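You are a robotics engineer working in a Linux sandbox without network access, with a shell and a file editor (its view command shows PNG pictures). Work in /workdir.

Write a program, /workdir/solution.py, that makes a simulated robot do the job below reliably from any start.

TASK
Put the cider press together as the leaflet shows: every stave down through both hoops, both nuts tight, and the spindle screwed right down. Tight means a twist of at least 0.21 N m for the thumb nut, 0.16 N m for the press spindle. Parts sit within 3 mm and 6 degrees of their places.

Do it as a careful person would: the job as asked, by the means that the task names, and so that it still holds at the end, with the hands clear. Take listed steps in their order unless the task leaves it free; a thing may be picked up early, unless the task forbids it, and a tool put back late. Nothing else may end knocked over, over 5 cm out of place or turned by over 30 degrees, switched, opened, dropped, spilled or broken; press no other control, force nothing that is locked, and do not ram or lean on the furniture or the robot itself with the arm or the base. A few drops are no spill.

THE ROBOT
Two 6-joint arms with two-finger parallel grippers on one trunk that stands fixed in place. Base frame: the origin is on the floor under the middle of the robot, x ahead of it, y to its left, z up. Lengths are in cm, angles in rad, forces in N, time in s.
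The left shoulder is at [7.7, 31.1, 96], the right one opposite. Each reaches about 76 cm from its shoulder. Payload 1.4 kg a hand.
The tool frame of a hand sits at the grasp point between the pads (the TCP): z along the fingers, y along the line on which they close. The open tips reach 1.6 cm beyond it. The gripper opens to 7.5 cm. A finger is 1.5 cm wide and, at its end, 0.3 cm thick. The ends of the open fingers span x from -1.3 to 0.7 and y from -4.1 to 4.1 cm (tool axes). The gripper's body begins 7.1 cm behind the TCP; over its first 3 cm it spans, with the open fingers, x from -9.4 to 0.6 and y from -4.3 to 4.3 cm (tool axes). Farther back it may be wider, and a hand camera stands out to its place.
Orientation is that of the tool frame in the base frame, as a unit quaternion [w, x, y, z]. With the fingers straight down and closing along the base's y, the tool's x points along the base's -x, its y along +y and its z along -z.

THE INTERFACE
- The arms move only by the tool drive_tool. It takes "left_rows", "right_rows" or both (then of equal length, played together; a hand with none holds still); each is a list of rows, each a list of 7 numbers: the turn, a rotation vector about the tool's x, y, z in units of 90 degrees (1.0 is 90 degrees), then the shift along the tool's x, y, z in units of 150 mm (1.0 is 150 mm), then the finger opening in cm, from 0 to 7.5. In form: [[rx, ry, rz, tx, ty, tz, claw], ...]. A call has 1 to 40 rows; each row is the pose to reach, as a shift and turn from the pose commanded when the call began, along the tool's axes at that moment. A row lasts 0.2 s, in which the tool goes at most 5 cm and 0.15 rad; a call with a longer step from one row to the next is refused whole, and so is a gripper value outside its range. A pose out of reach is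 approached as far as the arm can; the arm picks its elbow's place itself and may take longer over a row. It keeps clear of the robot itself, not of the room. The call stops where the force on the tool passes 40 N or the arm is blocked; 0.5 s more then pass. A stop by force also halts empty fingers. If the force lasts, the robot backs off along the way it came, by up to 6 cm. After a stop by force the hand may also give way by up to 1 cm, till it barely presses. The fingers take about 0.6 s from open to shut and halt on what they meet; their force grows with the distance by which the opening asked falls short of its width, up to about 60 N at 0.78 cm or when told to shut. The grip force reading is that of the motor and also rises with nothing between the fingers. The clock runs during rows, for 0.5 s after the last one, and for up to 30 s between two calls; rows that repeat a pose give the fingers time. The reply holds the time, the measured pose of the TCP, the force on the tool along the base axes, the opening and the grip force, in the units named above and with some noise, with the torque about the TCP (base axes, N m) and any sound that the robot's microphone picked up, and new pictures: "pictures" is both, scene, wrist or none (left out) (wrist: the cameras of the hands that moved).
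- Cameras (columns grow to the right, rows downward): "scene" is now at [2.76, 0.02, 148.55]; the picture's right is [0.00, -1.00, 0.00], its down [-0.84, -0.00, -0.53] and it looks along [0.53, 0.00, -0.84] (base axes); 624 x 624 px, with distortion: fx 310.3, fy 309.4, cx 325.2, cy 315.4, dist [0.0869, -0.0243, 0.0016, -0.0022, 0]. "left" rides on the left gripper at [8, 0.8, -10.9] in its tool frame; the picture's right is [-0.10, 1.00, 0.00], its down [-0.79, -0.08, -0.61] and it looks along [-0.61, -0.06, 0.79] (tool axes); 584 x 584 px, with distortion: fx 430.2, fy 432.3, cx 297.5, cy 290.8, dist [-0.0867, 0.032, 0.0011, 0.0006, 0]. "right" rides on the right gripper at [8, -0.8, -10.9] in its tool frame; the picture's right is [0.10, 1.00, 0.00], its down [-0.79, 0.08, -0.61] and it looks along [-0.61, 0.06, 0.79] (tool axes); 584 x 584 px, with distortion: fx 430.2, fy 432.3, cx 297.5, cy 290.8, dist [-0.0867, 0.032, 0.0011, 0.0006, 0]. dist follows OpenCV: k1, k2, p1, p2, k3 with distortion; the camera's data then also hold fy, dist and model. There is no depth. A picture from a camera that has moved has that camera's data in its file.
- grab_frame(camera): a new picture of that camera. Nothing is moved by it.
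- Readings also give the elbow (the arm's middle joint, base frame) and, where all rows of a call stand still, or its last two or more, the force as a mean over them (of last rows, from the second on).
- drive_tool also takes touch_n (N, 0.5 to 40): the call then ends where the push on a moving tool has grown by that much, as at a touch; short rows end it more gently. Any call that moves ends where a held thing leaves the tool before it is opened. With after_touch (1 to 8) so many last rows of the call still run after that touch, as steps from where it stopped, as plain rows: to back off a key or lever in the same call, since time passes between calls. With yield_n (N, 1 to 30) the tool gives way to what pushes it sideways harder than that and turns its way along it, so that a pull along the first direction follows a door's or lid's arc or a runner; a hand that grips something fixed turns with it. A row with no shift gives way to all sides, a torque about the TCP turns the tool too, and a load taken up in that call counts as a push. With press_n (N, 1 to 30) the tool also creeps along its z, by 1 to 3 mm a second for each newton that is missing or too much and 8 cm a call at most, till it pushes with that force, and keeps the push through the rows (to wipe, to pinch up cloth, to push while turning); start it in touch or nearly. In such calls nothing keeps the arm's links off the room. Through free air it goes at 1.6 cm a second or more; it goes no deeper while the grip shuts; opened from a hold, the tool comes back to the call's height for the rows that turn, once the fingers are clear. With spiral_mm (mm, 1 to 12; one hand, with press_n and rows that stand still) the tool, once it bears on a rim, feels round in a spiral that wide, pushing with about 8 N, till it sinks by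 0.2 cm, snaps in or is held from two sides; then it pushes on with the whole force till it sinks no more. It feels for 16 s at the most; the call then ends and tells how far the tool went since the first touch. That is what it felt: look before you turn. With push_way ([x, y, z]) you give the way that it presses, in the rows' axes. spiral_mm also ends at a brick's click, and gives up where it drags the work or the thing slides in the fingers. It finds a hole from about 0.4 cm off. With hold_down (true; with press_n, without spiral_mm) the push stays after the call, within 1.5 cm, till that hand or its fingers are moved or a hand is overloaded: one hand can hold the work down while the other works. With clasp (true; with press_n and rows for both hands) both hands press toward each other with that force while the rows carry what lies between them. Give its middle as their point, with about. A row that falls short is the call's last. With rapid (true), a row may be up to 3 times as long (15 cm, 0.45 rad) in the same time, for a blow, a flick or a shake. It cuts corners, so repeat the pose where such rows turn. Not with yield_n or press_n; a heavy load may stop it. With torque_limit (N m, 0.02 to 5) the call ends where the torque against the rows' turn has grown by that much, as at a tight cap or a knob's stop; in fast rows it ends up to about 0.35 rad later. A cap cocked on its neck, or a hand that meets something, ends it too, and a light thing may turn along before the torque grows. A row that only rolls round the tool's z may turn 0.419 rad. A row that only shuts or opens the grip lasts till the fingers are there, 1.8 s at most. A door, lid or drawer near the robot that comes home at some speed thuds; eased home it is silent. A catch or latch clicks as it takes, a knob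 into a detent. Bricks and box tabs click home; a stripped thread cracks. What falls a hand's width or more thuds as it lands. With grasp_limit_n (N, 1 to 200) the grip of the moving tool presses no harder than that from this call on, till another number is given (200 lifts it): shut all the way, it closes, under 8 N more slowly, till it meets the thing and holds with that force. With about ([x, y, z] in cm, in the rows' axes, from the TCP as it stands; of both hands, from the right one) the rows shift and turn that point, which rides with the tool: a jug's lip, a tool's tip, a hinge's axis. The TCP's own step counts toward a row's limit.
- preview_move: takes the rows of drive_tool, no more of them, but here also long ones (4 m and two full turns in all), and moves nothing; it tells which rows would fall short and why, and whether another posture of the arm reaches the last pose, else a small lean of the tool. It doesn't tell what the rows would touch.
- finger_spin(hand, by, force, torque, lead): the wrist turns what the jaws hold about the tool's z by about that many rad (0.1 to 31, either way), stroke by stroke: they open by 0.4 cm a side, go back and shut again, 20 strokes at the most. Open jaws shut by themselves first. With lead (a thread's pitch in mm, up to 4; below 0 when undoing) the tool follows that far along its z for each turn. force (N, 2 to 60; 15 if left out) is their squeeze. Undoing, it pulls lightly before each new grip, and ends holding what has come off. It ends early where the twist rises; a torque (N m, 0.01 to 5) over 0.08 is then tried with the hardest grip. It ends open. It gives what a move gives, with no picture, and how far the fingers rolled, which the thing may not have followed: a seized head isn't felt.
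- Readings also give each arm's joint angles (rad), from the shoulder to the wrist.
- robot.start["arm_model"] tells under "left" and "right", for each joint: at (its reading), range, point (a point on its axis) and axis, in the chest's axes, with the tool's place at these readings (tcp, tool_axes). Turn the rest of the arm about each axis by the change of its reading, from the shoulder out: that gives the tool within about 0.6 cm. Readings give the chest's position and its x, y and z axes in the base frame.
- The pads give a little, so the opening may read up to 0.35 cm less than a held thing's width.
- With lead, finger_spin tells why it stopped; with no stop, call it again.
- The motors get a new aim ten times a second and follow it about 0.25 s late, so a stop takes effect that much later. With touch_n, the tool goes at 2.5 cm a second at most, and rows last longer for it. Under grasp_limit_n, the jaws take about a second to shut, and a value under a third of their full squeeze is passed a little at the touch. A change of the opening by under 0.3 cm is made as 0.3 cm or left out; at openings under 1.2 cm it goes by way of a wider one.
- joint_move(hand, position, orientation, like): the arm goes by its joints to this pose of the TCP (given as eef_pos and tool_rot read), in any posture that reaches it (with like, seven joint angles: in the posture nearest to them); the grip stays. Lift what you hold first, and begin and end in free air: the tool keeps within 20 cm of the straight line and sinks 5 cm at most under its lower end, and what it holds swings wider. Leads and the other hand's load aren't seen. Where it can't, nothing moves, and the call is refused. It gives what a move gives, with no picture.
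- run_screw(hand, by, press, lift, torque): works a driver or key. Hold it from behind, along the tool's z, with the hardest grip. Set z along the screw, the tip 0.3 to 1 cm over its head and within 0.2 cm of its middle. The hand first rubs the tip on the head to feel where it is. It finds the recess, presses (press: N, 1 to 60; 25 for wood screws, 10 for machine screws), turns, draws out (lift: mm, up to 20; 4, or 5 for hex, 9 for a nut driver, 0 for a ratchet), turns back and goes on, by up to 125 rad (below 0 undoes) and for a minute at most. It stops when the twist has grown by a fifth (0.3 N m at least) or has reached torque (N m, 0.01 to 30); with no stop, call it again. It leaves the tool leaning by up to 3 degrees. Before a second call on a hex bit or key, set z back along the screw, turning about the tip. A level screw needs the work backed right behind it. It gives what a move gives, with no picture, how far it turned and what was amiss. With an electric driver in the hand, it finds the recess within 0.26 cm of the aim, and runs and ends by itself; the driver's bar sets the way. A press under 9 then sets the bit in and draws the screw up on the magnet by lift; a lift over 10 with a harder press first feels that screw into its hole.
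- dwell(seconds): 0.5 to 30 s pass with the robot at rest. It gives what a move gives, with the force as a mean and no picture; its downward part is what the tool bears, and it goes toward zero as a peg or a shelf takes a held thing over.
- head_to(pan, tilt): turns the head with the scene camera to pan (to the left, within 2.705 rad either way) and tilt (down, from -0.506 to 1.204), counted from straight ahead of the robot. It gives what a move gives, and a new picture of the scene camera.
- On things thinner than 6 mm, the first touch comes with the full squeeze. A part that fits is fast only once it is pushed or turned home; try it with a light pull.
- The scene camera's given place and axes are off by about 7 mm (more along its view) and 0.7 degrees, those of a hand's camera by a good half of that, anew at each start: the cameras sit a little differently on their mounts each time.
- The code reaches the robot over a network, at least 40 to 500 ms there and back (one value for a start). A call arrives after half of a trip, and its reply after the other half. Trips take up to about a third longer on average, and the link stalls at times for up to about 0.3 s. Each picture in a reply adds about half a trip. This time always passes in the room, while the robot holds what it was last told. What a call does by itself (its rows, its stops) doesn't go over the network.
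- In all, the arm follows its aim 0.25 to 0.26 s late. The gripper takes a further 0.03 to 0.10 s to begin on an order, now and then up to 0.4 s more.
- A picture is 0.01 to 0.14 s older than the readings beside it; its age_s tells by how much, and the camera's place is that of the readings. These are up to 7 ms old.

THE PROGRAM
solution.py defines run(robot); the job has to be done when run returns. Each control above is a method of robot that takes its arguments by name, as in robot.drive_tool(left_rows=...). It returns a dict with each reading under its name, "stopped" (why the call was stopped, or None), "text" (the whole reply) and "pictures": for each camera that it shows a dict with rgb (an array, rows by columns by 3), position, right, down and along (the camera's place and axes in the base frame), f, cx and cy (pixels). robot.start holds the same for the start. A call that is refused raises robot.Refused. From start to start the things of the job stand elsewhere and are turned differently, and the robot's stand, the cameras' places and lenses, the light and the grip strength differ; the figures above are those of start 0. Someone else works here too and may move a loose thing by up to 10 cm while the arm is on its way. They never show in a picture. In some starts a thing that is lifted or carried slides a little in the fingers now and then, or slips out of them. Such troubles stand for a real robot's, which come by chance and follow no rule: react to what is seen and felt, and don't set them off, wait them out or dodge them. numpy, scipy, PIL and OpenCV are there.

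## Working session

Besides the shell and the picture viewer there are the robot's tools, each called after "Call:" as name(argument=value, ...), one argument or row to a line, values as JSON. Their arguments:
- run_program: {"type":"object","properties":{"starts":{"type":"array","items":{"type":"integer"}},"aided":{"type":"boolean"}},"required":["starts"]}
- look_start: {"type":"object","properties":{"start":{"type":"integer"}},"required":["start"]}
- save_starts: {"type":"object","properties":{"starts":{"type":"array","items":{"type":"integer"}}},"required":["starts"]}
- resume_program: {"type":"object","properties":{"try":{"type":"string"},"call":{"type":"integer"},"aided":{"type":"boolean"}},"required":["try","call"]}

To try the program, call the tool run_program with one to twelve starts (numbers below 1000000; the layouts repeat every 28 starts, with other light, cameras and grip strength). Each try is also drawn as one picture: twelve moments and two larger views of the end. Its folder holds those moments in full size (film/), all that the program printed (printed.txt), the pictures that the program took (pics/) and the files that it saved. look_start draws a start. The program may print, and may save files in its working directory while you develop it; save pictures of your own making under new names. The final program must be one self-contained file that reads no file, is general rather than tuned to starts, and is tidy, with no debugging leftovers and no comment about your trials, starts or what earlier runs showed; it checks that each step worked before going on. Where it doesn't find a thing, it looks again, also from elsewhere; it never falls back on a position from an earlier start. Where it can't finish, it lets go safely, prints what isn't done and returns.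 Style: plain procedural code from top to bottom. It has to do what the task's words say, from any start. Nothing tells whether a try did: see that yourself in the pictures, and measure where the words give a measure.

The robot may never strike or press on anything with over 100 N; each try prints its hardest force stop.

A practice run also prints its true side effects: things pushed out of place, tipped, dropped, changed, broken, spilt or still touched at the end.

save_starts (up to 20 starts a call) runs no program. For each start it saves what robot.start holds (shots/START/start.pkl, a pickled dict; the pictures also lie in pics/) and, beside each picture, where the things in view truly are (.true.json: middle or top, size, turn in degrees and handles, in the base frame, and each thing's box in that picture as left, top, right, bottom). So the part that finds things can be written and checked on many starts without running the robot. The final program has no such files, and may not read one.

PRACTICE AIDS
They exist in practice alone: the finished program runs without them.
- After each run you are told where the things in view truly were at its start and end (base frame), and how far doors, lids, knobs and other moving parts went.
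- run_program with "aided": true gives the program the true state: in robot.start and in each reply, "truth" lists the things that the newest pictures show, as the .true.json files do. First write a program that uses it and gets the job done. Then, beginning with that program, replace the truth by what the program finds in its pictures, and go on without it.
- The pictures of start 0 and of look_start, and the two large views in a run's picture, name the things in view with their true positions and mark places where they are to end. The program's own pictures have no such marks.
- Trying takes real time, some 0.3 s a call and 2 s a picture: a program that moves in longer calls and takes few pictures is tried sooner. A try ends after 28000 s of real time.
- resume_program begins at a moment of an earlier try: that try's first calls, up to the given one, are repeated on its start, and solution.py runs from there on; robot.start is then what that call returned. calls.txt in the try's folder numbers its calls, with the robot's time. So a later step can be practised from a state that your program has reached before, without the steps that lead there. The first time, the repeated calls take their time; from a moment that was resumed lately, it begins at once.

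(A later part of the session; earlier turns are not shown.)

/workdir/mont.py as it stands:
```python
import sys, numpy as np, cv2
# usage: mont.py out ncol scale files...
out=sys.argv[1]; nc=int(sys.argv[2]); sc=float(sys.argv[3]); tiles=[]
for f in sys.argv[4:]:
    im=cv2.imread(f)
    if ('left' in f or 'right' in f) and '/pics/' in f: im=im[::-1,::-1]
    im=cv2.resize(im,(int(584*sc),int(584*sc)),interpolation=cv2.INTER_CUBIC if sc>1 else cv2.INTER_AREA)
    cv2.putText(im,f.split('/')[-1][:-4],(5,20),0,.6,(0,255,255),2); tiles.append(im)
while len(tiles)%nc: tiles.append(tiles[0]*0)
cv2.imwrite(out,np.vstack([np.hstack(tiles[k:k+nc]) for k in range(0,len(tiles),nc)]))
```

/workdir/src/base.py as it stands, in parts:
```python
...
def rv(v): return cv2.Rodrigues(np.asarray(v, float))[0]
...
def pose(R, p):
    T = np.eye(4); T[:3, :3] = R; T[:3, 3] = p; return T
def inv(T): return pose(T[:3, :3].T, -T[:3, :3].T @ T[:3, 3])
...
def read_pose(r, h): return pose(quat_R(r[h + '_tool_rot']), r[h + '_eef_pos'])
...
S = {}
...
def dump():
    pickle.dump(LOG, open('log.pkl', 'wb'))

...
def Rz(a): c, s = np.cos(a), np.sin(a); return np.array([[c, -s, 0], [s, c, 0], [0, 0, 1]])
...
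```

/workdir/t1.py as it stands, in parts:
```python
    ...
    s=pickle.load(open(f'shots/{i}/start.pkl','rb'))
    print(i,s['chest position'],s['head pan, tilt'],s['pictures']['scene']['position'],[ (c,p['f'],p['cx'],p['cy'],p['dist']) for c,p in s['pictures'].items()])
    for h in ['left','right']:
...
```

View /workdir/v/a.png

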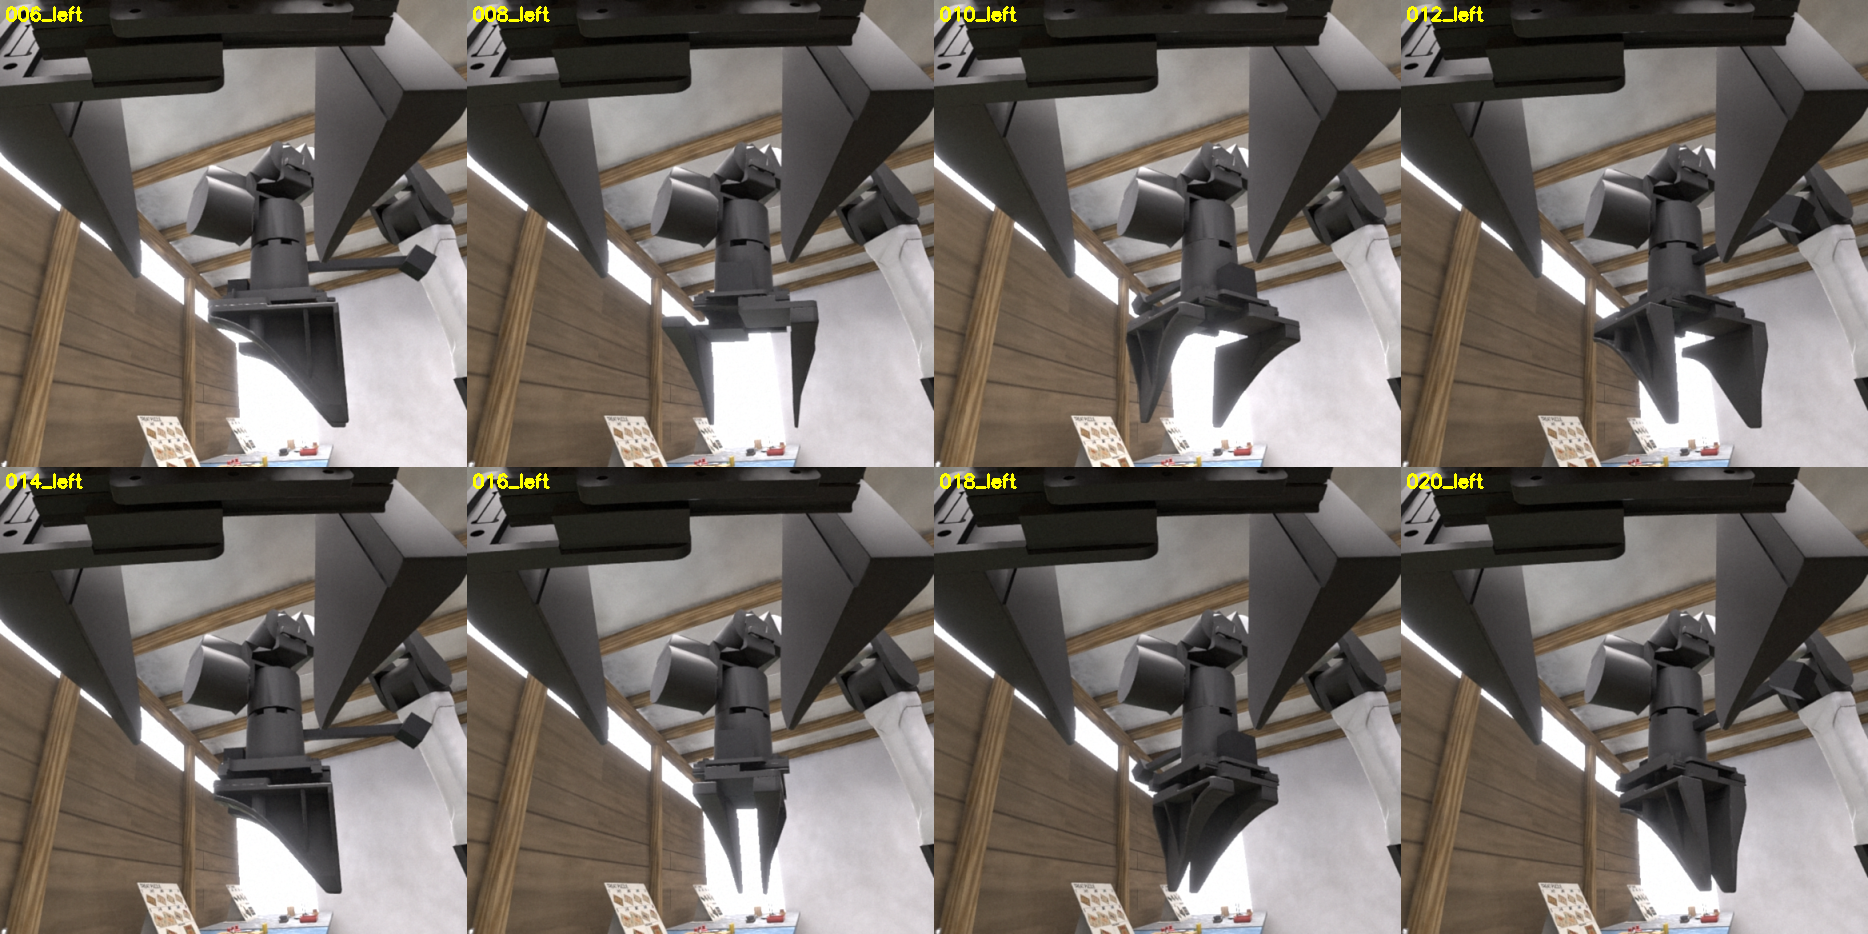

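```bash
cd /workdir
cat > src/vis.py <<'E'
from scipy.spatial import ConvexHull
TABLE = 74.
GREEN, RED, WOOD, BLACK, STEEL, BRASS, BROWN, HOLE, ARM = range(9)
# brightness, red - green, blue - green of each paint, and how far its brightness can be trusted
PAINT = np.array([[150, -30, -35, .5], [110, 140, -5, .2], [150, 45, -45, .2], [45, 0, 0, 1], [170, 0, 0, 0], [150, 30, -110, .2],
                  [90, 35, -30, .5], [25, 5, -5, 1], [55, 0, 0, 1]], float)

def solid(points, paint, drawn=True):
    points = np.asarray(points, float)
    hull = ConvexHull(points); eq = hull.equations
    face = np.argmax(eq[:, :3] @ eq[:, :3].T > 1 - 1e-7, axis=1)
    edges = [(tri[(k + 1) % 3], tri[(k + 2) % 3], face[i], face[j]) for i, tri in enumerate(hull.simplices)
             for k, j in enumerate(hull.neighbors[i]) if j > i and face[i] != face[j] and drawn]
    edges = np.array(edges, int).reshape(-1, 4)
    return dict(points=points, planes=eq[np.unique(face)], ends=edges[:, :2], normals=eq[edges[:, 2:], :3], paint=paint)

def model(solids):
    at = np.cumsum([0] + [len(s['points']) for s in solids])
    return dict(points=np.vstack([s['points'] for s in solids]), npoints=np.diff(at),
                planes=np.vstack([s['planes'] for s in solids]), nplanes=np.array([len(s['planes']) for s in solids]),
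                ends=np.vstack([s['ends'] + a for s, a in zip(solids, at)]), normals=np.vstack([s['normals'] for s in solids]),
                paint=np.array([s['paint'] for s in solids]))

def rect(x0, x1, y0, y1, z): return [[x0, y0, z], [x1, y0, z], [x1, y1, z], [x0, y1, z]]
def box(x0, x1, y0, y1, z0, z1): return rect(x0, x1, y0, y1, z0) + rect(x0, x1, y0, y1, z1)
def lathe(profile, x=0., y=0., n=20):
    a = np.arange(n) * 2 * np.pi / n; k = 2 / (1 + np.cos(np.pi / n))
    return [[x + k * r * np.cos(t), y + k * r * np.sin(t), z] for r, z in profile for t in a]
def turned(points, a): return np.asarray(points, float) @ Rz(a).T

def camera(pic):
    rgb = pic['rgb'].astype(np.float32)
    img = np.dstack([rgb.mean(2), rgb[..., 0] - rgb[..., 1], rgb[..., 2] - rgb[..., 1]])
    u, _, v = np.linalg.svd(np.array([pic['right'], pic['down'], pic['along']]).T)
    return dict(img=cv2.GaussianBlur(img, (0, 0), .7), rgb=pic['rgb'], f=np.array([pic['f'], pic.get('fy', pic['f'])]), c=np.array([pic['cx'], pic['cy']]),
                dist=np.array(pic.get('dist', np.zeros(5))), T=pose(u @ v, pic['position']), size=rgb.shape[0])

def to_pixel(cam, xy):
    k1, k2, p1, p2, k3 = cam['dist']; x, y = xy[..., 0], xy[..., 1]; r = np.minimum(x * x + y * y, 3)
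    g = 1 + r * (k1 + r * (k2 + r * k3))
    return np.stack([x * g + 2 * p1 * x * y + p2 * (r + 2 * x * x), y * g + p1 * (r + 2 * y * y) + 2 * p2 * x * y], -1) * cam['f'] + cam['c']
def project(cam, X, T=None):
    T = cam['T'] if T is None else T
    P = (np.asarray(X, float) - T[:3, 3]) @ T[:3, :3]
    return to_pixel(cam, P[..., :2] / np.maximum(P[..., 2:], 1e-3))
def rays(cam, uv):
    uv = np.asarray(uv, float); xy = (uv - cam['c']) / cam['f']
    for _ in range(6): xy = xy + (uv - to_pixel(cam, xy)) / cam['f']
    return np.concatenate([xy, np.ones_like(xy[..., :1])], -1) @ cam['T'][:3, :3].T
def on_level(cam, uv, z):
    d = rays(cam, uv); o = cam['T'][:3, 3]
    return o + d * ((z - o[2]) / np.minimum(d[..., 2:], -1e-3))

def stage(T, bodies):
    """All solids of the bodies [(model, pose)] in the frame of a camera at T."""
    P, planes, owner = [], [], []
    for k, (m, B) in enumerate(bodies):
        D = inv(T) @ B
        P.append(m['points'] @ D[:3, :3].T + D[:3, 3])
        n = m['planes'][:, :3] @ D[:3, :3].T
        planes.append(np.c_[n, m['planes'][:, 3] - n @ D[:3, 3]]); owner += [k] * len(m['paint'])
    npoints, nplanes, paint = (np.concatenate([m[key] for m, _ in bodies]) for key in ('npoints', 'nplanes', 'paint'))
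    Q = np.vstack(P); at = np.cumsum(npoints) - npoints
    xy = Q[:, :2] / np.maximum(Q[:, 2:], 1e-2)
    lo, hi = np.minimum.reduceat(xy, at), np.maximum.reduceat(xy, at)
    lo[np.maximum.reduceat(Q[:, 2], at) < .5] = 1e9
    return dict(P=P, planes=np.vstack(planes), nplanes=nplanes, first=np.cumsum(nplanes) - nplanes, lo=lo, hi=hi, paint=paint, owner=np.array(owner))

def cast(st, xy):
    """Depth, solid (-1: none) and face normal met by the rays through xy."""
    depth, which, normal = np.full(len(xy), 1e4), np.full(len(xy), -1), np.zeros((len(xy), 3))
    x, y = xy[:, :1], xy[:, 1:]
    ray, sol = np.nonzero((x > st['lo'][:, 0]) & (x < st['hi'][:, 0]) & (y > st['lo'][:, 1]) & (y < st['hi'][:, 1]))
    if not len(ray): return depth, which, normal
    n = st['nplanes'][sol]; at = np.cumsum(n) - n
    idx = np.arange(n.sum()) + np.repeat(st['first'][sol] - at, n); rr = np.repeat(ray, n); pl = st['planes'][idx]
    slope = pl[:, 0] * xy[rr, 0] + pl[:, 1] * xy[rr, 1] + pl[:, 2]
    t = -pl[:, 3] / np.where(slope == 0, 1e-12, slope)
    t_in = np.where(slope < 0, t, -1e9)
    enter = np.maximum.reduceat(t_in, at); leave = np.minimum.reduceat(np.where(slope < 0, 1e9, t), at)
    face = np.maximum.reduceat(np.where(t_in == np.repeat(enter, n), idx, 0), at)
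    hit = np.flatnonzero((enter < leave) & (enter > .5)); hit = hit[np.argsort(-enter[hit])]
    depth[ray[hit]], which[ray[hit]], normal[ray[hit]] = enter[hit], sol[hit], st['planes'][face[hit], :3]
    return depth, which, normal

def outline(cam, T, bodies, wanted, gap=5.):
    """Points on the visible edges of the wanted bodies."""
    st = stage(T, bodies); f = cam['f'][0]; parts = []
    for k in wanted:
        m, B = bodies[k]; P = st['P'][k]; A, E = P[m['ends'][:, 0]], P[m['ends'][:, 1]]
        eye = (inv(B) @ T)[:3, 3] - m['points'][m['ends'][:, 0]]
        front = np.einsum('ekj,ej->ek', m['normals'], eye) > 0
        sharp = np.einsum('ej,ej->e', m['normals'][:, 0], m['normals'][:, 1]) < .85
        e = np.flatnonzero(((front[:, 0] != front[:, 1]) | (front[:, 0] & sharp)) & (A[:, 2] > 2) & (E[:, 2] > 2))
        length = np.linalg.norm(A[e, :2] / A[e, 2:] - E[e, :2] / E[e, 2:], axis=1) * f
        n = np.minimum(length / gap + (e * .618) % 1, 150).astype(int)
        s = (np.arange(n.sum()) - np.repeat(np.cumsum(n) - n, n) + .5) / np.repeat(n, n); e = np.repeat(e, n)
        parts.append((A[e] + s[:, None] * (E[e] - A[e]), E[e] - A[e], np.full(len(e), k), m['ends'][e], s))
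    P, D, body, ends, s = (np.concatenate(p) for p in zip(*parts))
    xy = P[:, :2] / P[:, 2:]; uv = to_pixel(cam, xy)
    tangent = D[:, :2] - xy * D[:, 2:]; tangent /= np.linalg.norm(tangent, axis=1, keepdims=True) + 1e-12
    n = np.c_[-tangent[:, 1], tangent[:, 0]]
    keep = np.all((uv > 4) & (uv < cam['size'] - 5), axis=1)
    P, xy, uv, n, body, ends, s = (a[keep] for a in (P, xy, uv, n, body, ends, s))
    depth, which, normal = (a.reshape(2, len(P), *a.shape[1:]) for a in cast(st, np.vstack([xy - n * .9 / f, xy + n * .9 / f])))
    paint = np.where(which >= 0, st['paint'][which], GREEN)
    tol = .12 + P[:, 2] * 4 / f
    own = (which >= 0) & (st['owner'][which] == body)
    crease = np.einsum('ij,ij->i', normal[0], normal[1]) < .88
    jump = np.abs(depth[0] - depth[1]) > 2.5 * tol
    keep = (depth.min(0) > P[:, 2] - tol) & (own & (depth < P[:, 2] + 4 * tol)).any(0) & (crease | jump | (paint[0] != paint[1]))
    uv2 = to_pixel(cam, xy + n / f) - uv; gain = np.linalg.norm(uv2, axis=1)
    t2 = to_pixel(cam, xy + np.c_[n[:, 1], -n[:, 0]] / f) - uv; t2 /= np.linalg.norm(t2, axis=1, keepdims=True)
    g = np.c_[n, -(n * xy).sum(1)] * (f * gain / P[:, 2])[:, None] @ T[:3, :3].T
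    out = dict(X=P @ T[:3, :3].T + T[:3, 3], uv=uv, n=np.c_[-t2[:, 1], t2[:, 0]], g=g, body=body, paint=paint.T, ends=ends, s=s, jump=jump)
    return {k: v[keep] for k, v in out.items()}

def edge_peaks(cam, o, reach):
    """Across each outline point: how well each place fits the expected edge, and where it peaks."""
    t = np.arange(-reach - 2, reach + 3.); n = o['n']; side = np.c_[n[:, 1], -n[:, 0]]
    grid = (o['uv'][:, None] + t[:, None] * n[:, None]).astype(np.float32)
    taps = [cv2.remap(cam['img'], grid + (k * side[:, None]).astype(np.float32), None, cv2.INTER_LINEAR, borderMode=cv2.BORDER_REPLICATE) for k in (-1.5, 0, 1.5)]
    line = sum(taps) / 3; weight = np.array([1, 1.3, .8], np.float32)
    d = (line[:, 2:] - line[:, :-2]) / 2 * weight
    lengthwise = np.linalg.norm((taps[2] - taps[0])[:, 1:-1] / 3 * weight, axis=2)
    size = np.linalg.norm(d, axis=2)
    a, b = PAINT[o['paint'][:, 0]], PAINT[o['paint'][:, 1]]
    trust = np.c_[np.minimum(np.maximum(a[:, 3], b[:, 3]), 2 * np.minimum(a[:, 3], b[:, 3]) + .2 * (np.maximum(a[:, 3], b[:, 3]) == 1)), np.ones((len(a), 2))]
    want = (b - a)[:, :3] * trust * weight; sure = np.linalg.norm(want, axis=1)
    dd = d * trust[:, None]
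    agree = np.einsum('itk,ik->it', dd, want) / (np.sqrt((dd * dd).sum(2) + 1) * (sure[:, None] + 1e-6))
    sure = np.clip(sure / 80, 0, 1)[:, None]
    level = cv2.blur(line[..., 0], (9, 1))[:, 1:-1]
    strength = size / (level + 60) * 210
    score = strength / (strength + 7) * np.clip(1 - sure * (.9 - agree), 0, 1) * size ** 2 / (size ** 2 + 4 * lengthwise ** 2 + 1e-6)
    l, c, r = size[:, :-2], size[:, 1:-1], size[:, 2:]
    peak = (c > l) & (c >= r) & (strength[:, 1:-1] > 1.8)
    where = t[2:-2] + np.where(peak, .5 * (l - r) / np.minimum(l - 2 * c + r, -1e-6), 0)
    return np.where(peak, score[:, 1:-1], 0), where

def pull_table(score, where, sigma):
    """For each whole-pixel offset: the best peak nearby and its worth."""
    k = int(np.ceil(2.5 * sigma)); n = score.shape[1]; t = np.arange(n) - (n - 1) / 2
    S_, W_ = np.pad(score, ((0, 0), (k, k))), np.pad(where, ((0, 0), (k, k)))
    best, target, worth = np.zeros(score.shape), np.tile(t, (len(score), 1)), np.zeros(score.shape)
    for j in range(2 * k + 1):
        s, w = S_[:, j:j + n], W_[:, j:j + n]
        v = s * np.exp(-.5 * ((w - t) / sigma) ** 2); better = v > best
        best = np.where(better, v, best); target = np.where(better, w, target); worth = np.where(better, s, worth)
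    return target, worth

def pulls(table, shift, sigma):
    target, worth = table; n = target.shape[1]
    i = np.clip(np.rint(shift + (n - 1) / 2).astype(int), 0, n - 1) + np.arange(len(target)) * n
    r = target.ravel()[i] - shift
    return r, worth.ravel()[i] * np.exp(-.5 * (r / sigma) ** 2)

def twist(T, d, about=None):
    about = T[:3, 3] if about is None else about; R = rv(d[3:])
    return pose(R @ T[:3, :3], R @ (T[:3, 3] - about) + about + d[:3])
def lever(o, about): return np.c_[o['g'], np.cross(o['X'] - about, o['g'])]

def draw(cam, o, scale=2, w=None):
    im = cv2.resize(cam['rgb'][..., ::-1], None, fx=scale, fy=scale, interpolation=cv2.INTER_CUBIC)
    for i, p in enumerate((o['uv'] + .5) * scale - .5):
        col = (255, 0, 255) if w is None else (255, 80, 0) if w[i] > .25 else (0, 255, 255)
        cv2.circle(im, (int(p[0] * 16), int(p[1] * 16)), 16, col, -1, cv2.LINE_AA, 4)
    return im if cam['size'] > 600 else im[::-1, ::-1].copy()
E
cat > src/dims.py <<'E'
DIM = dict(
 pan=dict(hx=11., hy=8., z0=1.2, zf=2.0, zr=3.0, wall=.4, sx=1.3, sy=10.8, sz0=1.6, szr=2.6, sw=.3, fx=9.4, fy=6.4, fr=1., rod=8.2, rr=.4, rt=.25, rz=17.8),
 hoop=dict(ao=5.99, so=5.68, si=4.35, ai=4.05, sw=1.22, h=1.3, c=.12, ew=1.2, ez0=5.6, ez1=6.2, hole=.52, pw=.4, pi=5.5, po=6.15, rod=8.2),
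 stave=dict(a=1.15, b=.6, c=.2, cz=.2),
 rack=dict(hx=12., hy=4.8, h=2.6, dx=4.6, dy=2.6),
 plunger=dict(r=3.9, h=1.4, s=1.1, cap=9.7, rc=1.15),
 sleeve=dict(r=.98, b=.52),
 nut=dict(r=1.5, b=.42, c=.1),
 beam=dict(w=1.6, h=2.0, br=1.2, bi=.75, hole=.52, rod=8.2),
 spindle=dict(rk=2.15, hk=1.5, ck=.15, rt=.58, lt=3.6, rp=.45, L=5.6),
 block=dict(a=2.6, h=3.5, b=.65))
def shape(kind, d):
    g = type('G', (), d); out = []
    if kind == 'pan':
        out.append((box(-g.hx, g.hx, -g.hy, g.hy, g.z0, g.zf), RED))
        out.append((box(-g.hx, g.hx, g.hy - g.wall, g.hy, g.zf, g.zr), RED))
        out.append((box(-g.sx, g.sx, -g.sy, -g.hy, g.sz0, g.zf), RED))
        for s in (-1, 1):
            out.append((box(s * g.hx, s * (g.hx - g.wall), -g.hy, g.hy, g.zf, g.zr), RED))
            out.append((box(s * g.hx, s * (g.sx - g.sw), -g.hy, g.wall - g.hy, g.zf, g.zr), RED))
            out.append((box(s * g.sx, s * (g.sx - g.sw), -g.sy, -g.hy, g.zf, g.szr), RED))
            out.append((lathe([(g.rr, g.zf), (g.rr, g.rz), (g.rt, 18)], s * g.rod, 0, 16), STEEL))
            for t in (-1, 1): out.append((lathe([(g.fr, 0), (g.fr, g.z0)], s * g.fx, t * g.fy, 16), RED))
    if kind == 'hoop':
        k = np.tan(np.pi / 10)
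        def bar(a0, a1, z): return [[a0, -a0 * k, z], [a0, a0 * k, z], [a1, a1 * k, z], [a1, -a1 * k, z]]
        def wedge(w, z):
            p = [[g.si - g.c, w, z], [g.so + g.c, w, z]]
            return p + [list(Rz(np.pi / 5) @ [x, -y, z]) for x, y, z in p] + [[g.so + g.c, (g.so + g.c) * k, z]]
        for z0 in (0, 6.2 - g.h):
            z1 = z0 + g.h
            for i in range(10):
                a = i * np.pi / 5
                out.append((turned(bar(g.so, g.ao, z0) + bar(g.so, g.ao, z1 - g.c) + bar(g.so + g.c, g.ao, z1), a), STEEL))
                out.append((turned(bar(g.ai, g.si, z0) + bar(g.ai, g.si, z1 - g.c) + bar(g.ai, g.si - g.c, z1), a), STEEL))
                out.append((turned(wedge(g.sw, z0) + wedge(g.sw, z1 - g.c) + wedge(g.sw + g.c, z1), a), STEEL))
        for a in (54, 126, 234, 306): out.append((turned(box(g.pi, g.po, -g.pw, g.pw, g.h, 6.2 - g.h), np.radians(a)), STEEL))
        for s in (-1, 1):
            out.append((box(s * g.ao, s * 9.8, -g.ew, g.ew, g.ez0, g.ez1), STEEL))
            out.append((lathe([(g.hole, g.ez1 - .01), (g.hole, g.ez1 + .005)], s * g.rod, 0, 16), GREEN))
    if kind == 'stave':
        out.append((box(-g.a, g.a, -g.b, g.b, g.cz, 9 - g.cz) + box(g.c - g.a, g.a - g.c, g.c - g.b, g.b - g.c, 0, 9), WOOD))
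    if kind == 'rack': out.append((box(-g.hx, g.hx, -g.hy, g.hy, 0, g.h), BROWN))
    if kind == 'plunger':
        out += [(lathe([(g.r, 0), (g.r, g.h)], n=32), WOOD), (lathe([(g.s, g.h), (g.s, g.cap)]), WOOD), (lathe([(g.rc, g.cap), (g.rc, 10.5)]), STEEL)]
    if kind == 'sleeve': out += [(lathe([(g.r, 0), (g.r, 5.6)]), BLACK), (lathe([(g.b, 5.59), (g.b, 5.605)], n=16), HOLE)]
    if kind == 'nut': out += [(lathe([(g.r - g.c, 0), (g.r, g.c), (g.r, 1.6 - g.c), (g.r - g.c, 1.6)], n=24), BRASS), (lathe([(g.b, 1.59), (g.b, 1.605)], n=16), HOLE)]
    if kind == 'beam':
        out += [(box(-10, 10, -g.w, g.w, 0, g.h), RED), (lathe([(g.br, g.h), (g.br, 2.3)]), BRASS), (lathe([(g.bi, 2.29), (g.bi, 2.305)], n=16), HOLE)]
        out += [(lathe([(g.hole, g.h - .01), (g.hole, g.h + .005)], s * g.rod, 0, 16), HOLE) for s in (-1, 1)]
    if kind == 'spindle':
        out += [(lathe([(g.rp - .1, 0), (g.rp, .1), (g.rp, g.L - g.lt)], n=16), STEEL), (lathe([(g.rt, g.L - g.lt), (g.rt, g.L)], n=16), STEEL),
                (lathe([(g.rk - g.ck, g.L), (g.rk, g.L + g.ck), (g.rk, g.L + g.hk - g.ck), (g.rk - g.ck, g.L + g.hk)], n=24), BLACK)]
    if kind == 'block': out += [(box(-g.a, g.a, -g.a, g.a, 0, g.h), BROWN), (lathe([(g.b, g.h - .01), (g.b, g.h + .005)], n=16), HOLE)]
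    return out
def build(kind): return model([solid(p, c) for p, c in shape(kind, DIM[kind])])
E
cat > t3.py <<'E'
for f in ('base','vis','dims'): exec(open(f'src/{f}.py').read())
L=pickle.load(open('runs/007_start0/log.pkl','rb'))
# own-camera back projection of the finger inner faces, and a grid overlay on the other hand's view
def tool_grid(cam,T,plane,ims):
    im=cv2.resize(cam['rgb'][...,::-1],None,fx=4,fy=4,interpolation=cv2.INTER_CUBIC)
    im=np.clip((im/255.)**.6*255,0,255).astype(np.uint8)
    for a in range(-12,12):
        for z in range(-18,3):
            p=[a,plane[1],z] if plane[0]=='y' else [plane[1],a,z]
            uv=project(cam,T[:3,:3]@p+T[:3,3])*4+1.5
            cv2.circle(im,(int(uv[0]),int(uv[1])),3 if a==0 or z==0 else 2,(0,0,255) if a%5==0 or z%5==0 else (0,255,255),-1)
    return im[::-1,::-1]
out=[]
for i,pl in ((11,('y',1.)),(13,('x',-.1))):
    r=L[i]['r']; cam=camera(r['pictures']['left']); T=read_pose(r,'right')
    out.append(tool_grid(cam,T,pl,out)[1000:2200,900:2250 if i==11 else 1700])
cv2.imwrite('v/a.png',np.hstack(out))
E
python3 t3.py
```

```text
Traceback (most recent call last):
  File "/workdir/t3.py", line 15, in <module>
    r=L[i]['r']; cam=camera(r['pictures']['left']); T=read_pose(r,'right')
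                                                      ~~~~~~~~~^^^^^^^^^^^
  File "<string>", line 16, in read_pose
KeyError: 'right_tool_rot'
```

View /workdir/v/a.png

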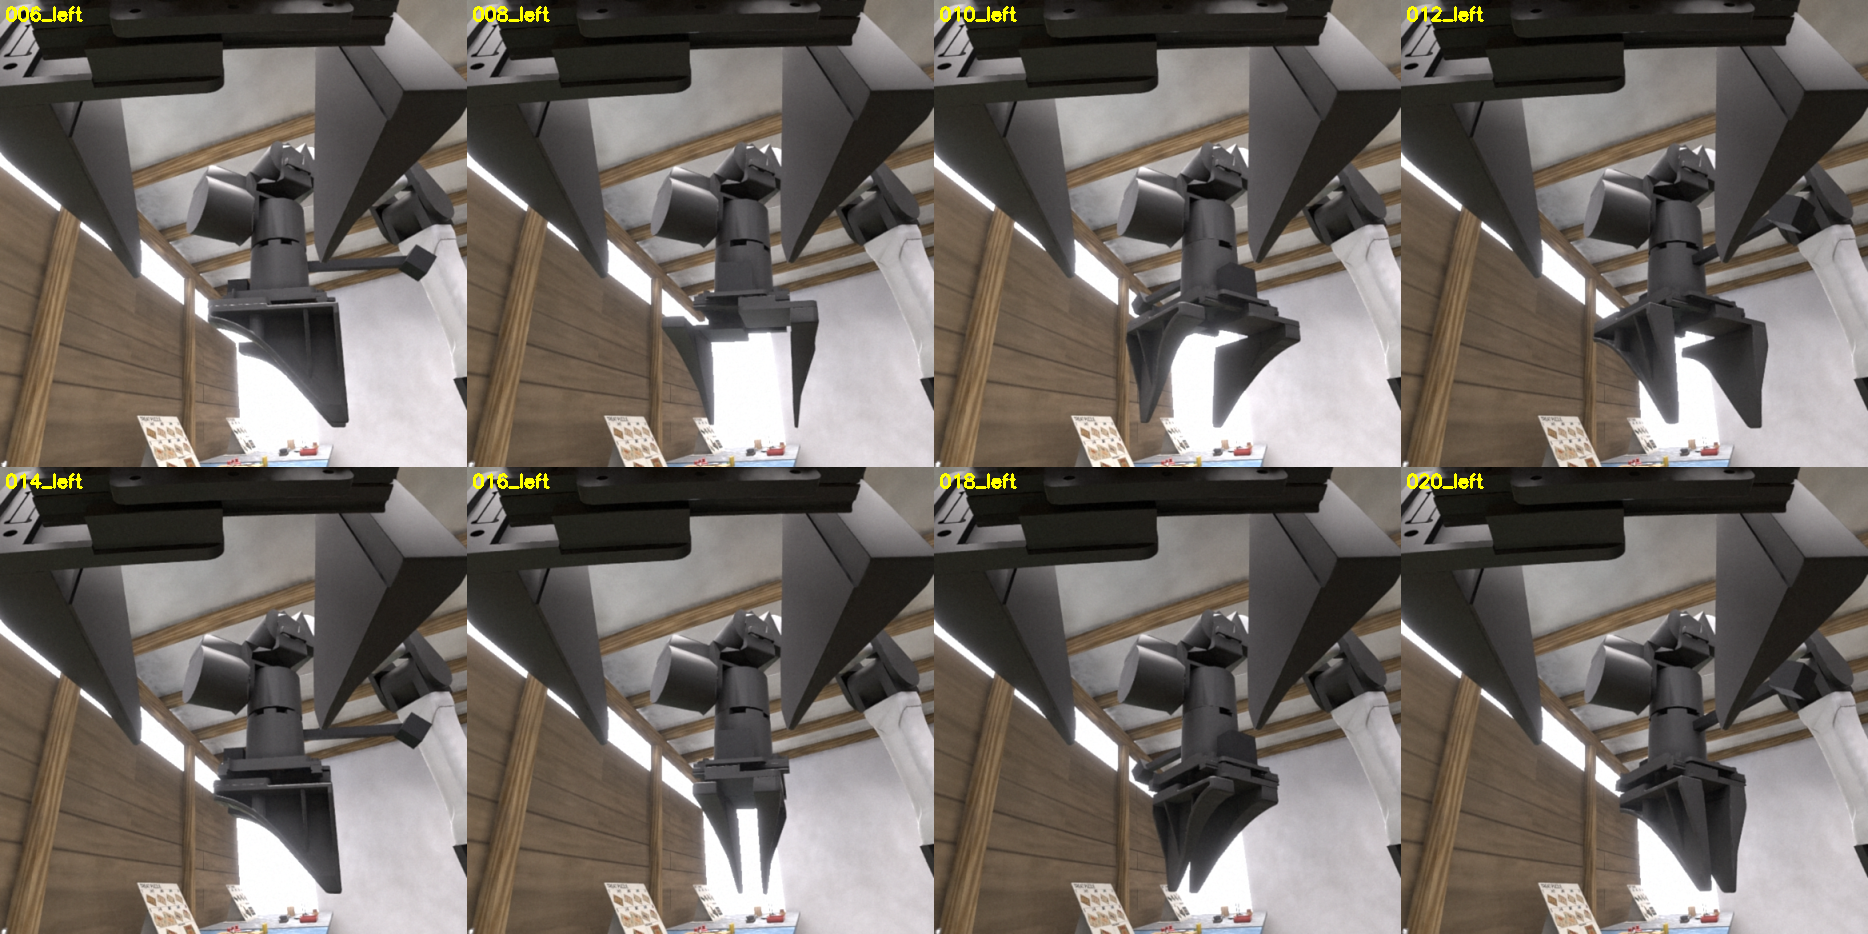

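```bash
cd /workdir; sed -i "s/T=read_pose(r,'right')/T=read_pose(L[i-1]['r'],'right')/" t3.py; python3 t3.py && python3 -c "
import pickle
L=pickle.load(open('runs/007_start0/log.pkl','rb')); print(L[11]['r'].keys(), L[11]['r']['text'])"
```

```text
dict_keys(['stopped', 'text', 'taken', 'truth', 'pictures']) taken
```

View /workdir/v/a.png

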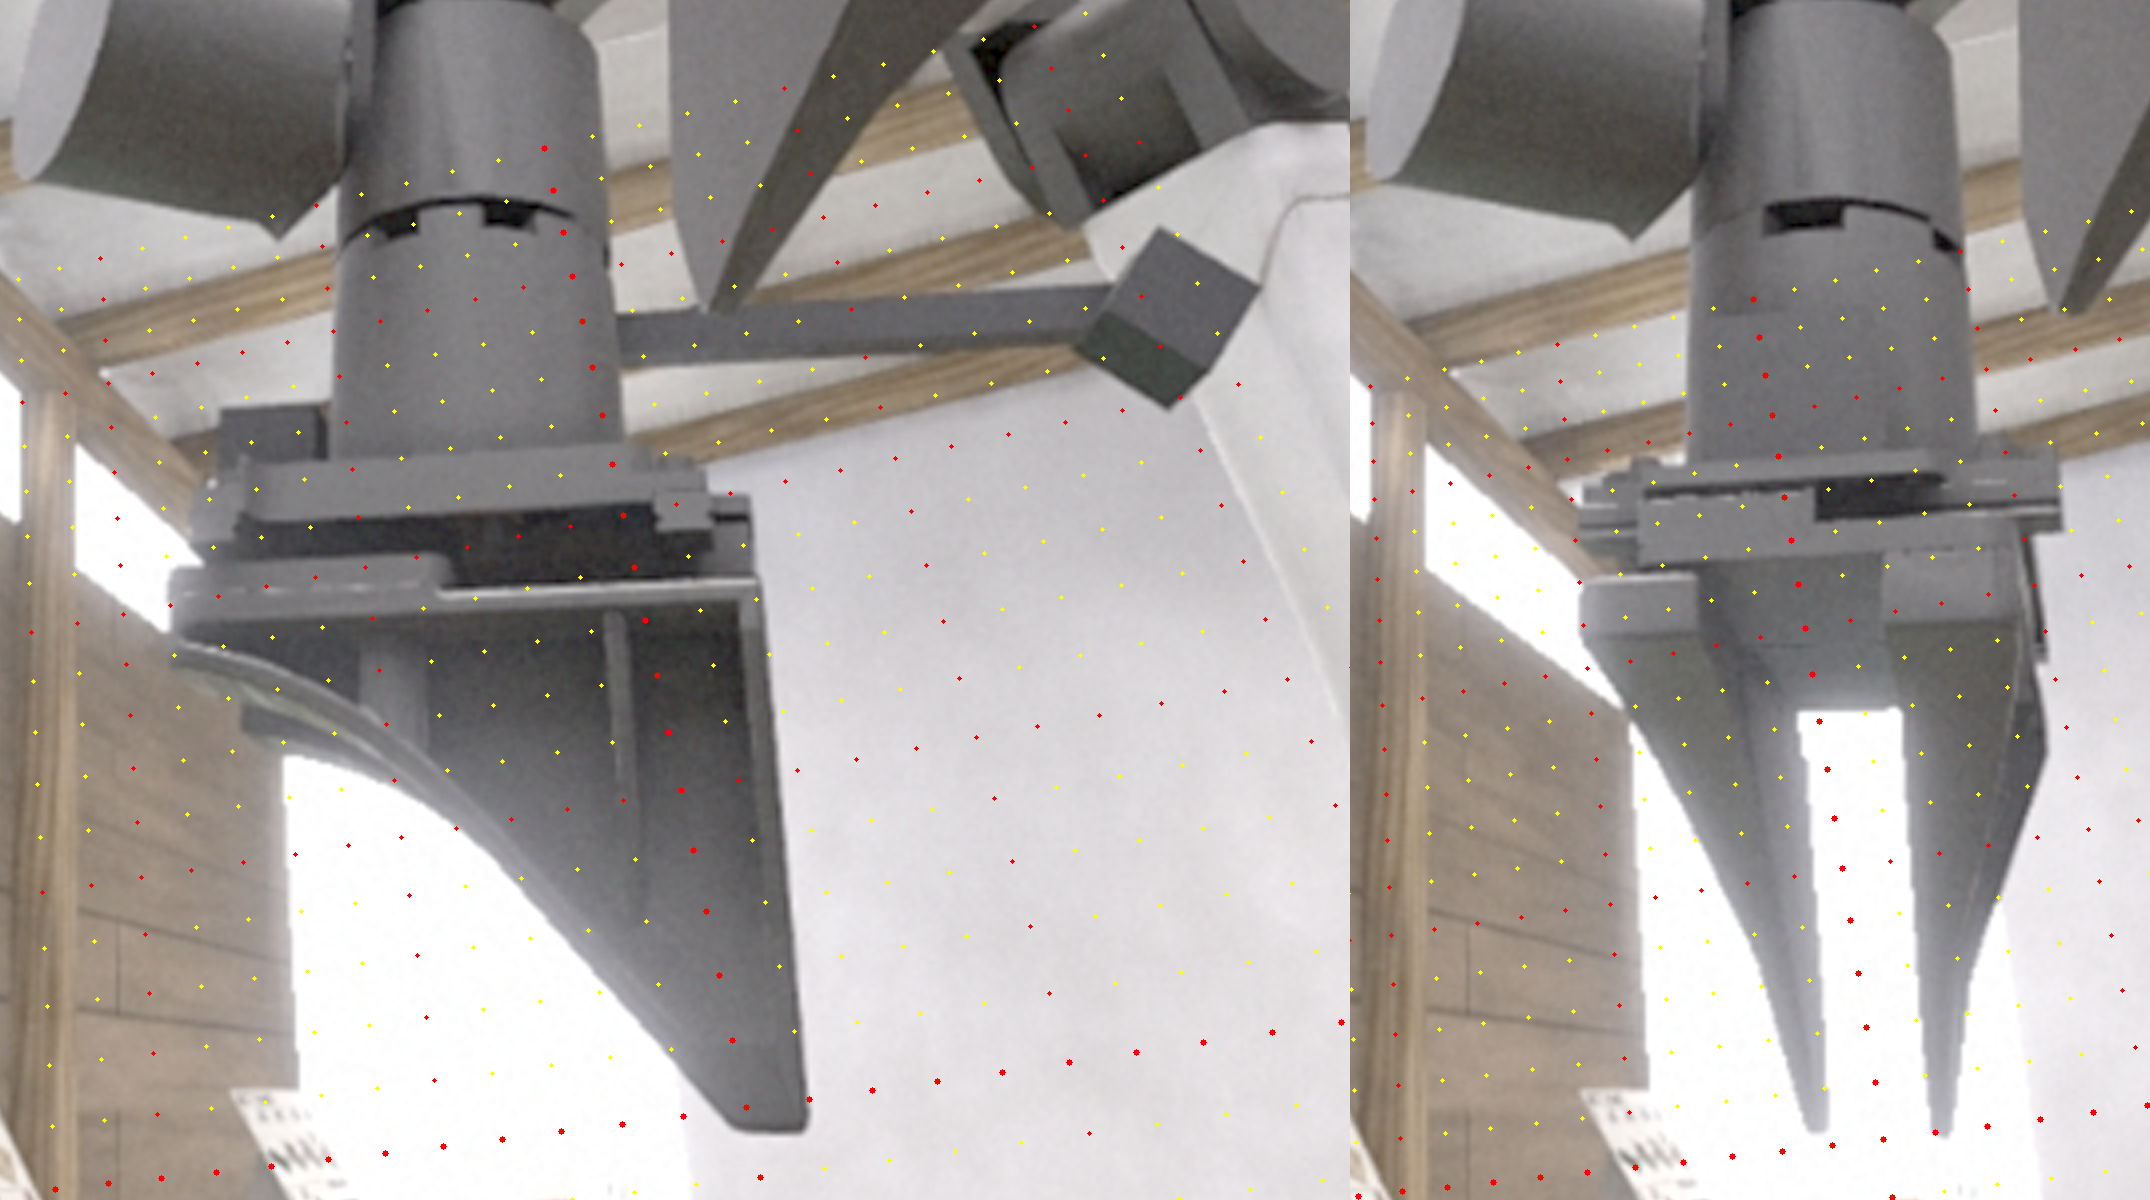

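```bash
cd /workdir; cat >> src/vis.py <<'E'

RNG = np.random.default_rng(0)
def root(cov):
    w, v = np.linalg.eigh(cov); keep = w > 1e-12
    return v[:, keep] * np.sqrt(w[keep])

def match(cams, bodies, wanted, cov, hidden=None, tries=150, pixel=2., gap=5.):
    """Shifts and turns the cameras and the wanted bodies, as far as cov (6 rows each, cameras first) makes it likely, till their edges fit the pictures."""
    L = root(cov); u = np.zeros(L.shape[1]); nc = len(cams); centres = [bodies[k][1][:3, 3] for k in wanted]
    def at(u):
        d = (L @ u).reshape(-1, 6); placed = list(bodies)
        for j, k in enumerate(wanted): placed[k] = (bodies[k][0], twist(bodies[k][1], d[nc + j]))
        return [twist(c['T'], d[i]) for i, c in enumerate(cams)], placed
    def linear(u, gap):
        Ts, placed = at(u); os_, Js = [], []
        for i, c in enumerate(cams):
            o = outline(c, Ts[i], placed + (hidden(i, Ts[i]) if hidden else []), wanted, gap)
            J = np.zeros((len(o['uv']), len(cov))); J[:, 6 * i:6 * i + 6] = -lever(o, Ts[i][:3, 3])
            for j, k in enumerate(wanted):
                m = o['body'] == k; J[m, 6 * (nc + j):6 * (nc + j) + 6] = lever(o, placed[k][1][:3, 3])[m]
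            os_.append(o); Js.append(J)
        return os_, np.vstack(Js)
    def peaks(os_, reach):
        found = [edge_peaks(c, o, reach) for c, o in zip(cams, os_) if len(o['uv'])]
        return [np.vstack(a) for a in zip(*found)]
    spread = 1.
    for stage_ in range(4):
        os_, Jf = linear(u, gap * (1.5 if stage_ == 0 else 1)); J = Jf @ L
        if len(J) < 6: return None
        wide = np.percentile(np.linalg.norm(J, axis=1), 90) * spread
        search = stage_ < 2 and tries and wide > 1.
        reach = int(np.clip(2.5 * wide + 4, 5, 70)) if search else 5
        score, where = peaks(os_, reach)
        U = np.zeros((1, len(u)))
        if search:
            U = np.vstack([U, RNG.normal(size=(tries, len(u))) * spread * RNG.uniform(.3, 1.2, (tries, 1))])
        for sigma in [s for s in (8, 4, 2) if search and s < 1.2 * wide or s == 2 and stage_ < 3] + [1.]:
            table = pull_table(score, where, sigma); noise = pixel * max(1, sigma)
            if len(U) > 1:
                step = np.linalg.inv(.4 * J.T @ J / noise ** 2 + np.eye(len(u)))
                for _ in range(6):
                    r, w = pulls(table, U @ J.T, sigma)
                    U = U + ((w * r) @ J / noise ** 2 - (u + U)) @ step
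                worth = pulls(table, U @ J.T, sigma)[1].sum(1) * (sigma / noise) ** 2 - .5 * ((u + U) ** 2).sum(1)
                U = U[np.argsort(-worth)[:max(len(U) // 2, 8) if sigma > 1 else 1]]
            if len(U) == 1:
                for _ in range(5):
                    r, w = pulls(table, J @ U[0], sigma)
                    U = U + np.linalg.solve((J.T * w) @ J / noise ** 2 + np.eye(len(u)), J.T @ (w * r) / noise ** 2 - u - U[0])
        u = u + U[0]; spread = min(1., max(.2, 3 / wide))
    r, w = pulls(table, J @ U[0], 1.); Ts, placed = at(u); cut = np.cumsum([len(o['uv']) for o in os_])[:-1]
    for o, wi, ri in zip(os_, np.split(w, cut), np.split(r, cut)): o['w'], o['r'] = wi, ri
    return dict(cams=Ts, bodies=placed, d=L @ u, u=u, info=(Jf.T * w) @ Jf / pixel ** 2, outlines=os_, w=w)
E
cat >> src/dims.py <<'E'
DIM['finger']=dict(xe=.62, xt=-.45, zt=1.6, x1=-2.9, z1=-1.5, x2=-5.4, z2=-4.2, t0=.3, t1=.65, zk=-1.5, t2=2.3, zb=-5.6, xo=.62, xb=.62)
def finger_shape(d, s):
    g = type('G', (), d); k=(g.zk-g.zt)/(g.z1-g.zt); xk=g.xt+k*(g.x1-g.xt); xe=lambda z: g.xe+(g.xb-g.xe)*(z-g.zt)/(g.zb-g.zt)
    a = [[g.xe, 0, g.zt], [g.xt, 0, g.zt], [g.xe, g.t0, g.zt], [g.xt, g.t0, g.zt]]
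    b = [[xe(g.zk), 0, g.zk], [xk, 0, g.zk], [xe(g.zk), g.t1, g.zk], [xk, g.t1, g.zk]]
    c = [[g.xb, 0, g.zb], [g.x2, 0, g.z2], [g.xo, g.t2, g.zb], [g.x2, 1.6, g.z2], [g.x2, 0, g.zb], [g.x2, g.t2, g.zb]]
    e = box(-5.4, g.xb, 0, g.t2, -7.1, g.zb)
    f = [[g.x2, 0, g.z2], [g.x2, 1.6, g.z2]] + rect(-9.3, g.x2, 0, 2.3, -7.1) + [[-9.3, 0, -6.], [-9.3, 2.3, -6.]]
    return [(np.array(p) * [1, s, 1], BLACK) for p in (a + b, b + c, e, f)]
def hand_bodies(T, w):
    if 'f1' not in S:
        for s in (1, -1): S['f%d' % s] = model([solid(p, c) for p, c in finger_shape(DIM['finger'], s)])
        S['palm'] = model([solid(box(-9.4, .9, -7, 7, -10.1, -6.2), BLACK)])
    return [(S['f%d' % s], T @ pose(np.eye(3), [0, s * w / 2, 0])) for s in (1, -1)] + [(S['palm'], T)]
def cam_mount(h):
    s = 1 if h == 'left' else -1
    u, _, v = np.linalg.svd(np.array([[-.0975 * s, .995, 0], [-.7865, -.077 * s, -.613], [-.61, -.06 * s, .79]]).T)
    return pose(u @ v, [7.97, .8 * s, -11.])
E
cat > ba0.py <<'E'
for f in ('base','vis','dims'): exec(open(f'src/{f}.py').read())
L=pickle.load(open('runs/006_start22/log.pkl','rb'))
st=pickle.load(open('shots/22/start.pkl','rb'))
def P(x,y,yaw,z=74): return pose(Rz(np.radians(yaw)),[x,y,z])
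a=np.radians(-83)
B=[('pan',P(45.1-1.4*np.sin(a),7+1.4*np.cos(a),-83)),('hoop',P(55.4,-29.9,-100)),('plunger',P(34.1,-13.1,0)),('beam',P(26.5,8.4,90)),('sleeve',P(32.6,-31.6,0)),('sleeve',P(26.5,-12.8,0)),('rack',P(39.3,42.0,-88))]
for x,y in [(36.3,51.1),(36.5,46.5),(36.7,41.9),(36.9,37.3),(37.1,32.7),(41.5,51.3),(41.7,46.7),(41.9,42.1),(42.1,37.5),(42.3,33.0)]: B.append(('stave',P(x,y,-88,74.6)))
M={k:build(k) for k in DIM if k!='finger'}
views=[]
for i,e in enumerate(L):
    for h,p in e['r']['pictures'].items(): views.append(dict(h=h,i=i,cam=camera(p),r=e['r']))
if __name__=='__main__':
    bodies=[(M[k],T) for k,T in B]; ims=[]
    for v in views:
        t0=time.time(); h=v['h']
        hid=None if h=='scene' else (lambda i,T: hand_bodies(T@inv(cam_mount(h)),7.5))
        n=len(B); cov=np.zeros((6*n+6,)*2); cov[:6,:6]=np.diag([.7]*3+[.015 if h=='scene' else .04]*3)**2
        f=match([v['cam']],bodies,list(range(n)),cov,hid,tries=300)
        v['T']=f['cams'][0]; o=f['outlines'][0]
        print(v['i'],h,f['d'][:3],np.degrees(f['d'][3:6]),len(f['w']),round(f['w'].mean(),2),round(time.time()-t0,1))
        cv2.imwrite(f'v/o{v["i"]:02d}.png',draw(v['cam'],o,2,o['w']))
    pickle.dump([v['T'] for v in views],open('ba_cams.pkl','wb'))
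E
OMP_NUM_THREADS=1 python3 ba0.py; python3 mont.py v/a.png 3 1.1 v/o02.png v/o04.png v/o13.png v/o22.png v/o30.png v/o35.png
```

```text
2 scene [ 0.09 -0.31  0.5 ] [-0.57  0.3  -0.98] 1055 0.4 0.2
3 right [ 0.35 -0.61  0.1 ] [1.98 0.89 2.59] 1669 0.46 0.4
4 right [ 0.39 -0.5   0.11] [1.97 0.92 2.55] 2060 0.44 0.5
5 right [ 0.53 -0.2  -0.35] [2.56 0.86 2.29] 2093 0.42 0.5
6 right [ 0.56 -0.24 -0.69] [2.72 2.01 2.2 ] 2145 0.44 0.6
7 right [ 0.12 -0.49  0.35] [1.59 1.43 2.56] 1988 0.44 0.5
8 right [-0.05 -0.32  0.3 ] [1.61 1.01 2.32] 1932 0.47 0.5
9 right [ 0.23 -0.49 -0.05] [0.51 0.91 2.88] 1716 0.42 0.5
10 right [ 0.23 -0.36 -0.1 ] [-0.51  1.13  3.03] 1368 0.4 0.4
12 right [1.2  0.04 0.01] [-0.02  2.63  2.65] 894 0.34 0.2
13 right [ 0.67 -0.04 -0.37] [0.38 2.32 2.44] 640 0.36 0.2
14 right [ 0.73 -0.25  0.46] [-1.48  3.02  3.37] 845 0.28 0.2
15 right [ 0.32 -0.58 -0.15] [2.68 0.15 2.63] 1236 0.42 0.3
16 right [ 0.43 -0.53 -0.07] [2.5  0.21 2.71] 447 0.43 0.1
17 right [ 0.59 -0.11 -0.39] [2.26 0.98 2.71] 330 0.39 0.1
18 right [ 0.59 -0.42  0.05] [3.01 0.09 1.96] 127 0.68 0.1
19 right [0.48 0.16 0.41] [ 1.69  0.79 -0.84] 440 0.23 0.1
21 right [ 0.55  0.14 -0.31] [-1.76  1.68  2.67] 1041 0.37 0.3
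22 right [ 0.6  -0.86 -0.89] [-2.21  1.83  3.03] 782 0.42 0.2
23 right [0.07 0.32 0.14] [-1.57  1.19  1.54] 925 0.36 0.3
25 left [1.41 0.28 0.72] [ 3.2   1.49 -3.65] 965 0.36 0.3
26 left [-0.15  2.54 -1.34] [ 1.93 -0.47 -4.32] 1025 0.36 0.3
27 left [ 1.18  0.84 -0.81] [ 1.2  -1.27 -3.19] 1497 0.33 0.5
28 left [ 1.23  0.09 -1.12] [ 1.6  -0.62 -4.49] 711 0.4 0.2
29 left [1.8  1.19 0.64] [ 1.17  2.34 -4.47] 817 0.45 0.3
30 left [0.44 0.37 1.16] [ 3.4   0.69 -3.7 ] 620 0.43 0.2
31 left [ 0.87 -0.    0.5 ] [ 2.31 -2.14 -4.12] 505 0.5 0.2
32 left [-0.11  1.   -0.01] [ 0.85 -2.53 -4.09] 554 0.47 0.1
34 left [-0.06  1.12  0.27] [-0.43  0.69 -4.56] 879 0.44 0.2
35 left [-0.29  0.96  0.31] [ 1.06  1.34 -4.2 ] 947 0.47 0.2
36 left [-1.25 -0.23  0.31] [-0.42  1.66 -4.45] 717 0.48 0.2
37 left [1.37 0.47 0.09] [-0.33 -0.11 -4.51] 1090 0.44 0.3
38 left [-0.05  1.05  0.29] [-0.43  0.67 -4.54] 1235 0.45 0.3
40 left [0.7  0.61 0.2 ] [ 2.23  1.27 -4.49] 693 0.4 0.2
41 left [ 0.58  0.44 -0.02] [ 2.75  0.54 -4.82] 604 0.43 0.2
42 left [-0.6   0.25 -0.35] [ 1.73  1.43 -4.72] 520 0.55 0.2
43 left [ 1.32  0.62 -0.33] [ 0.81 -0.28 -4.12] 435 0.42 0.2
```

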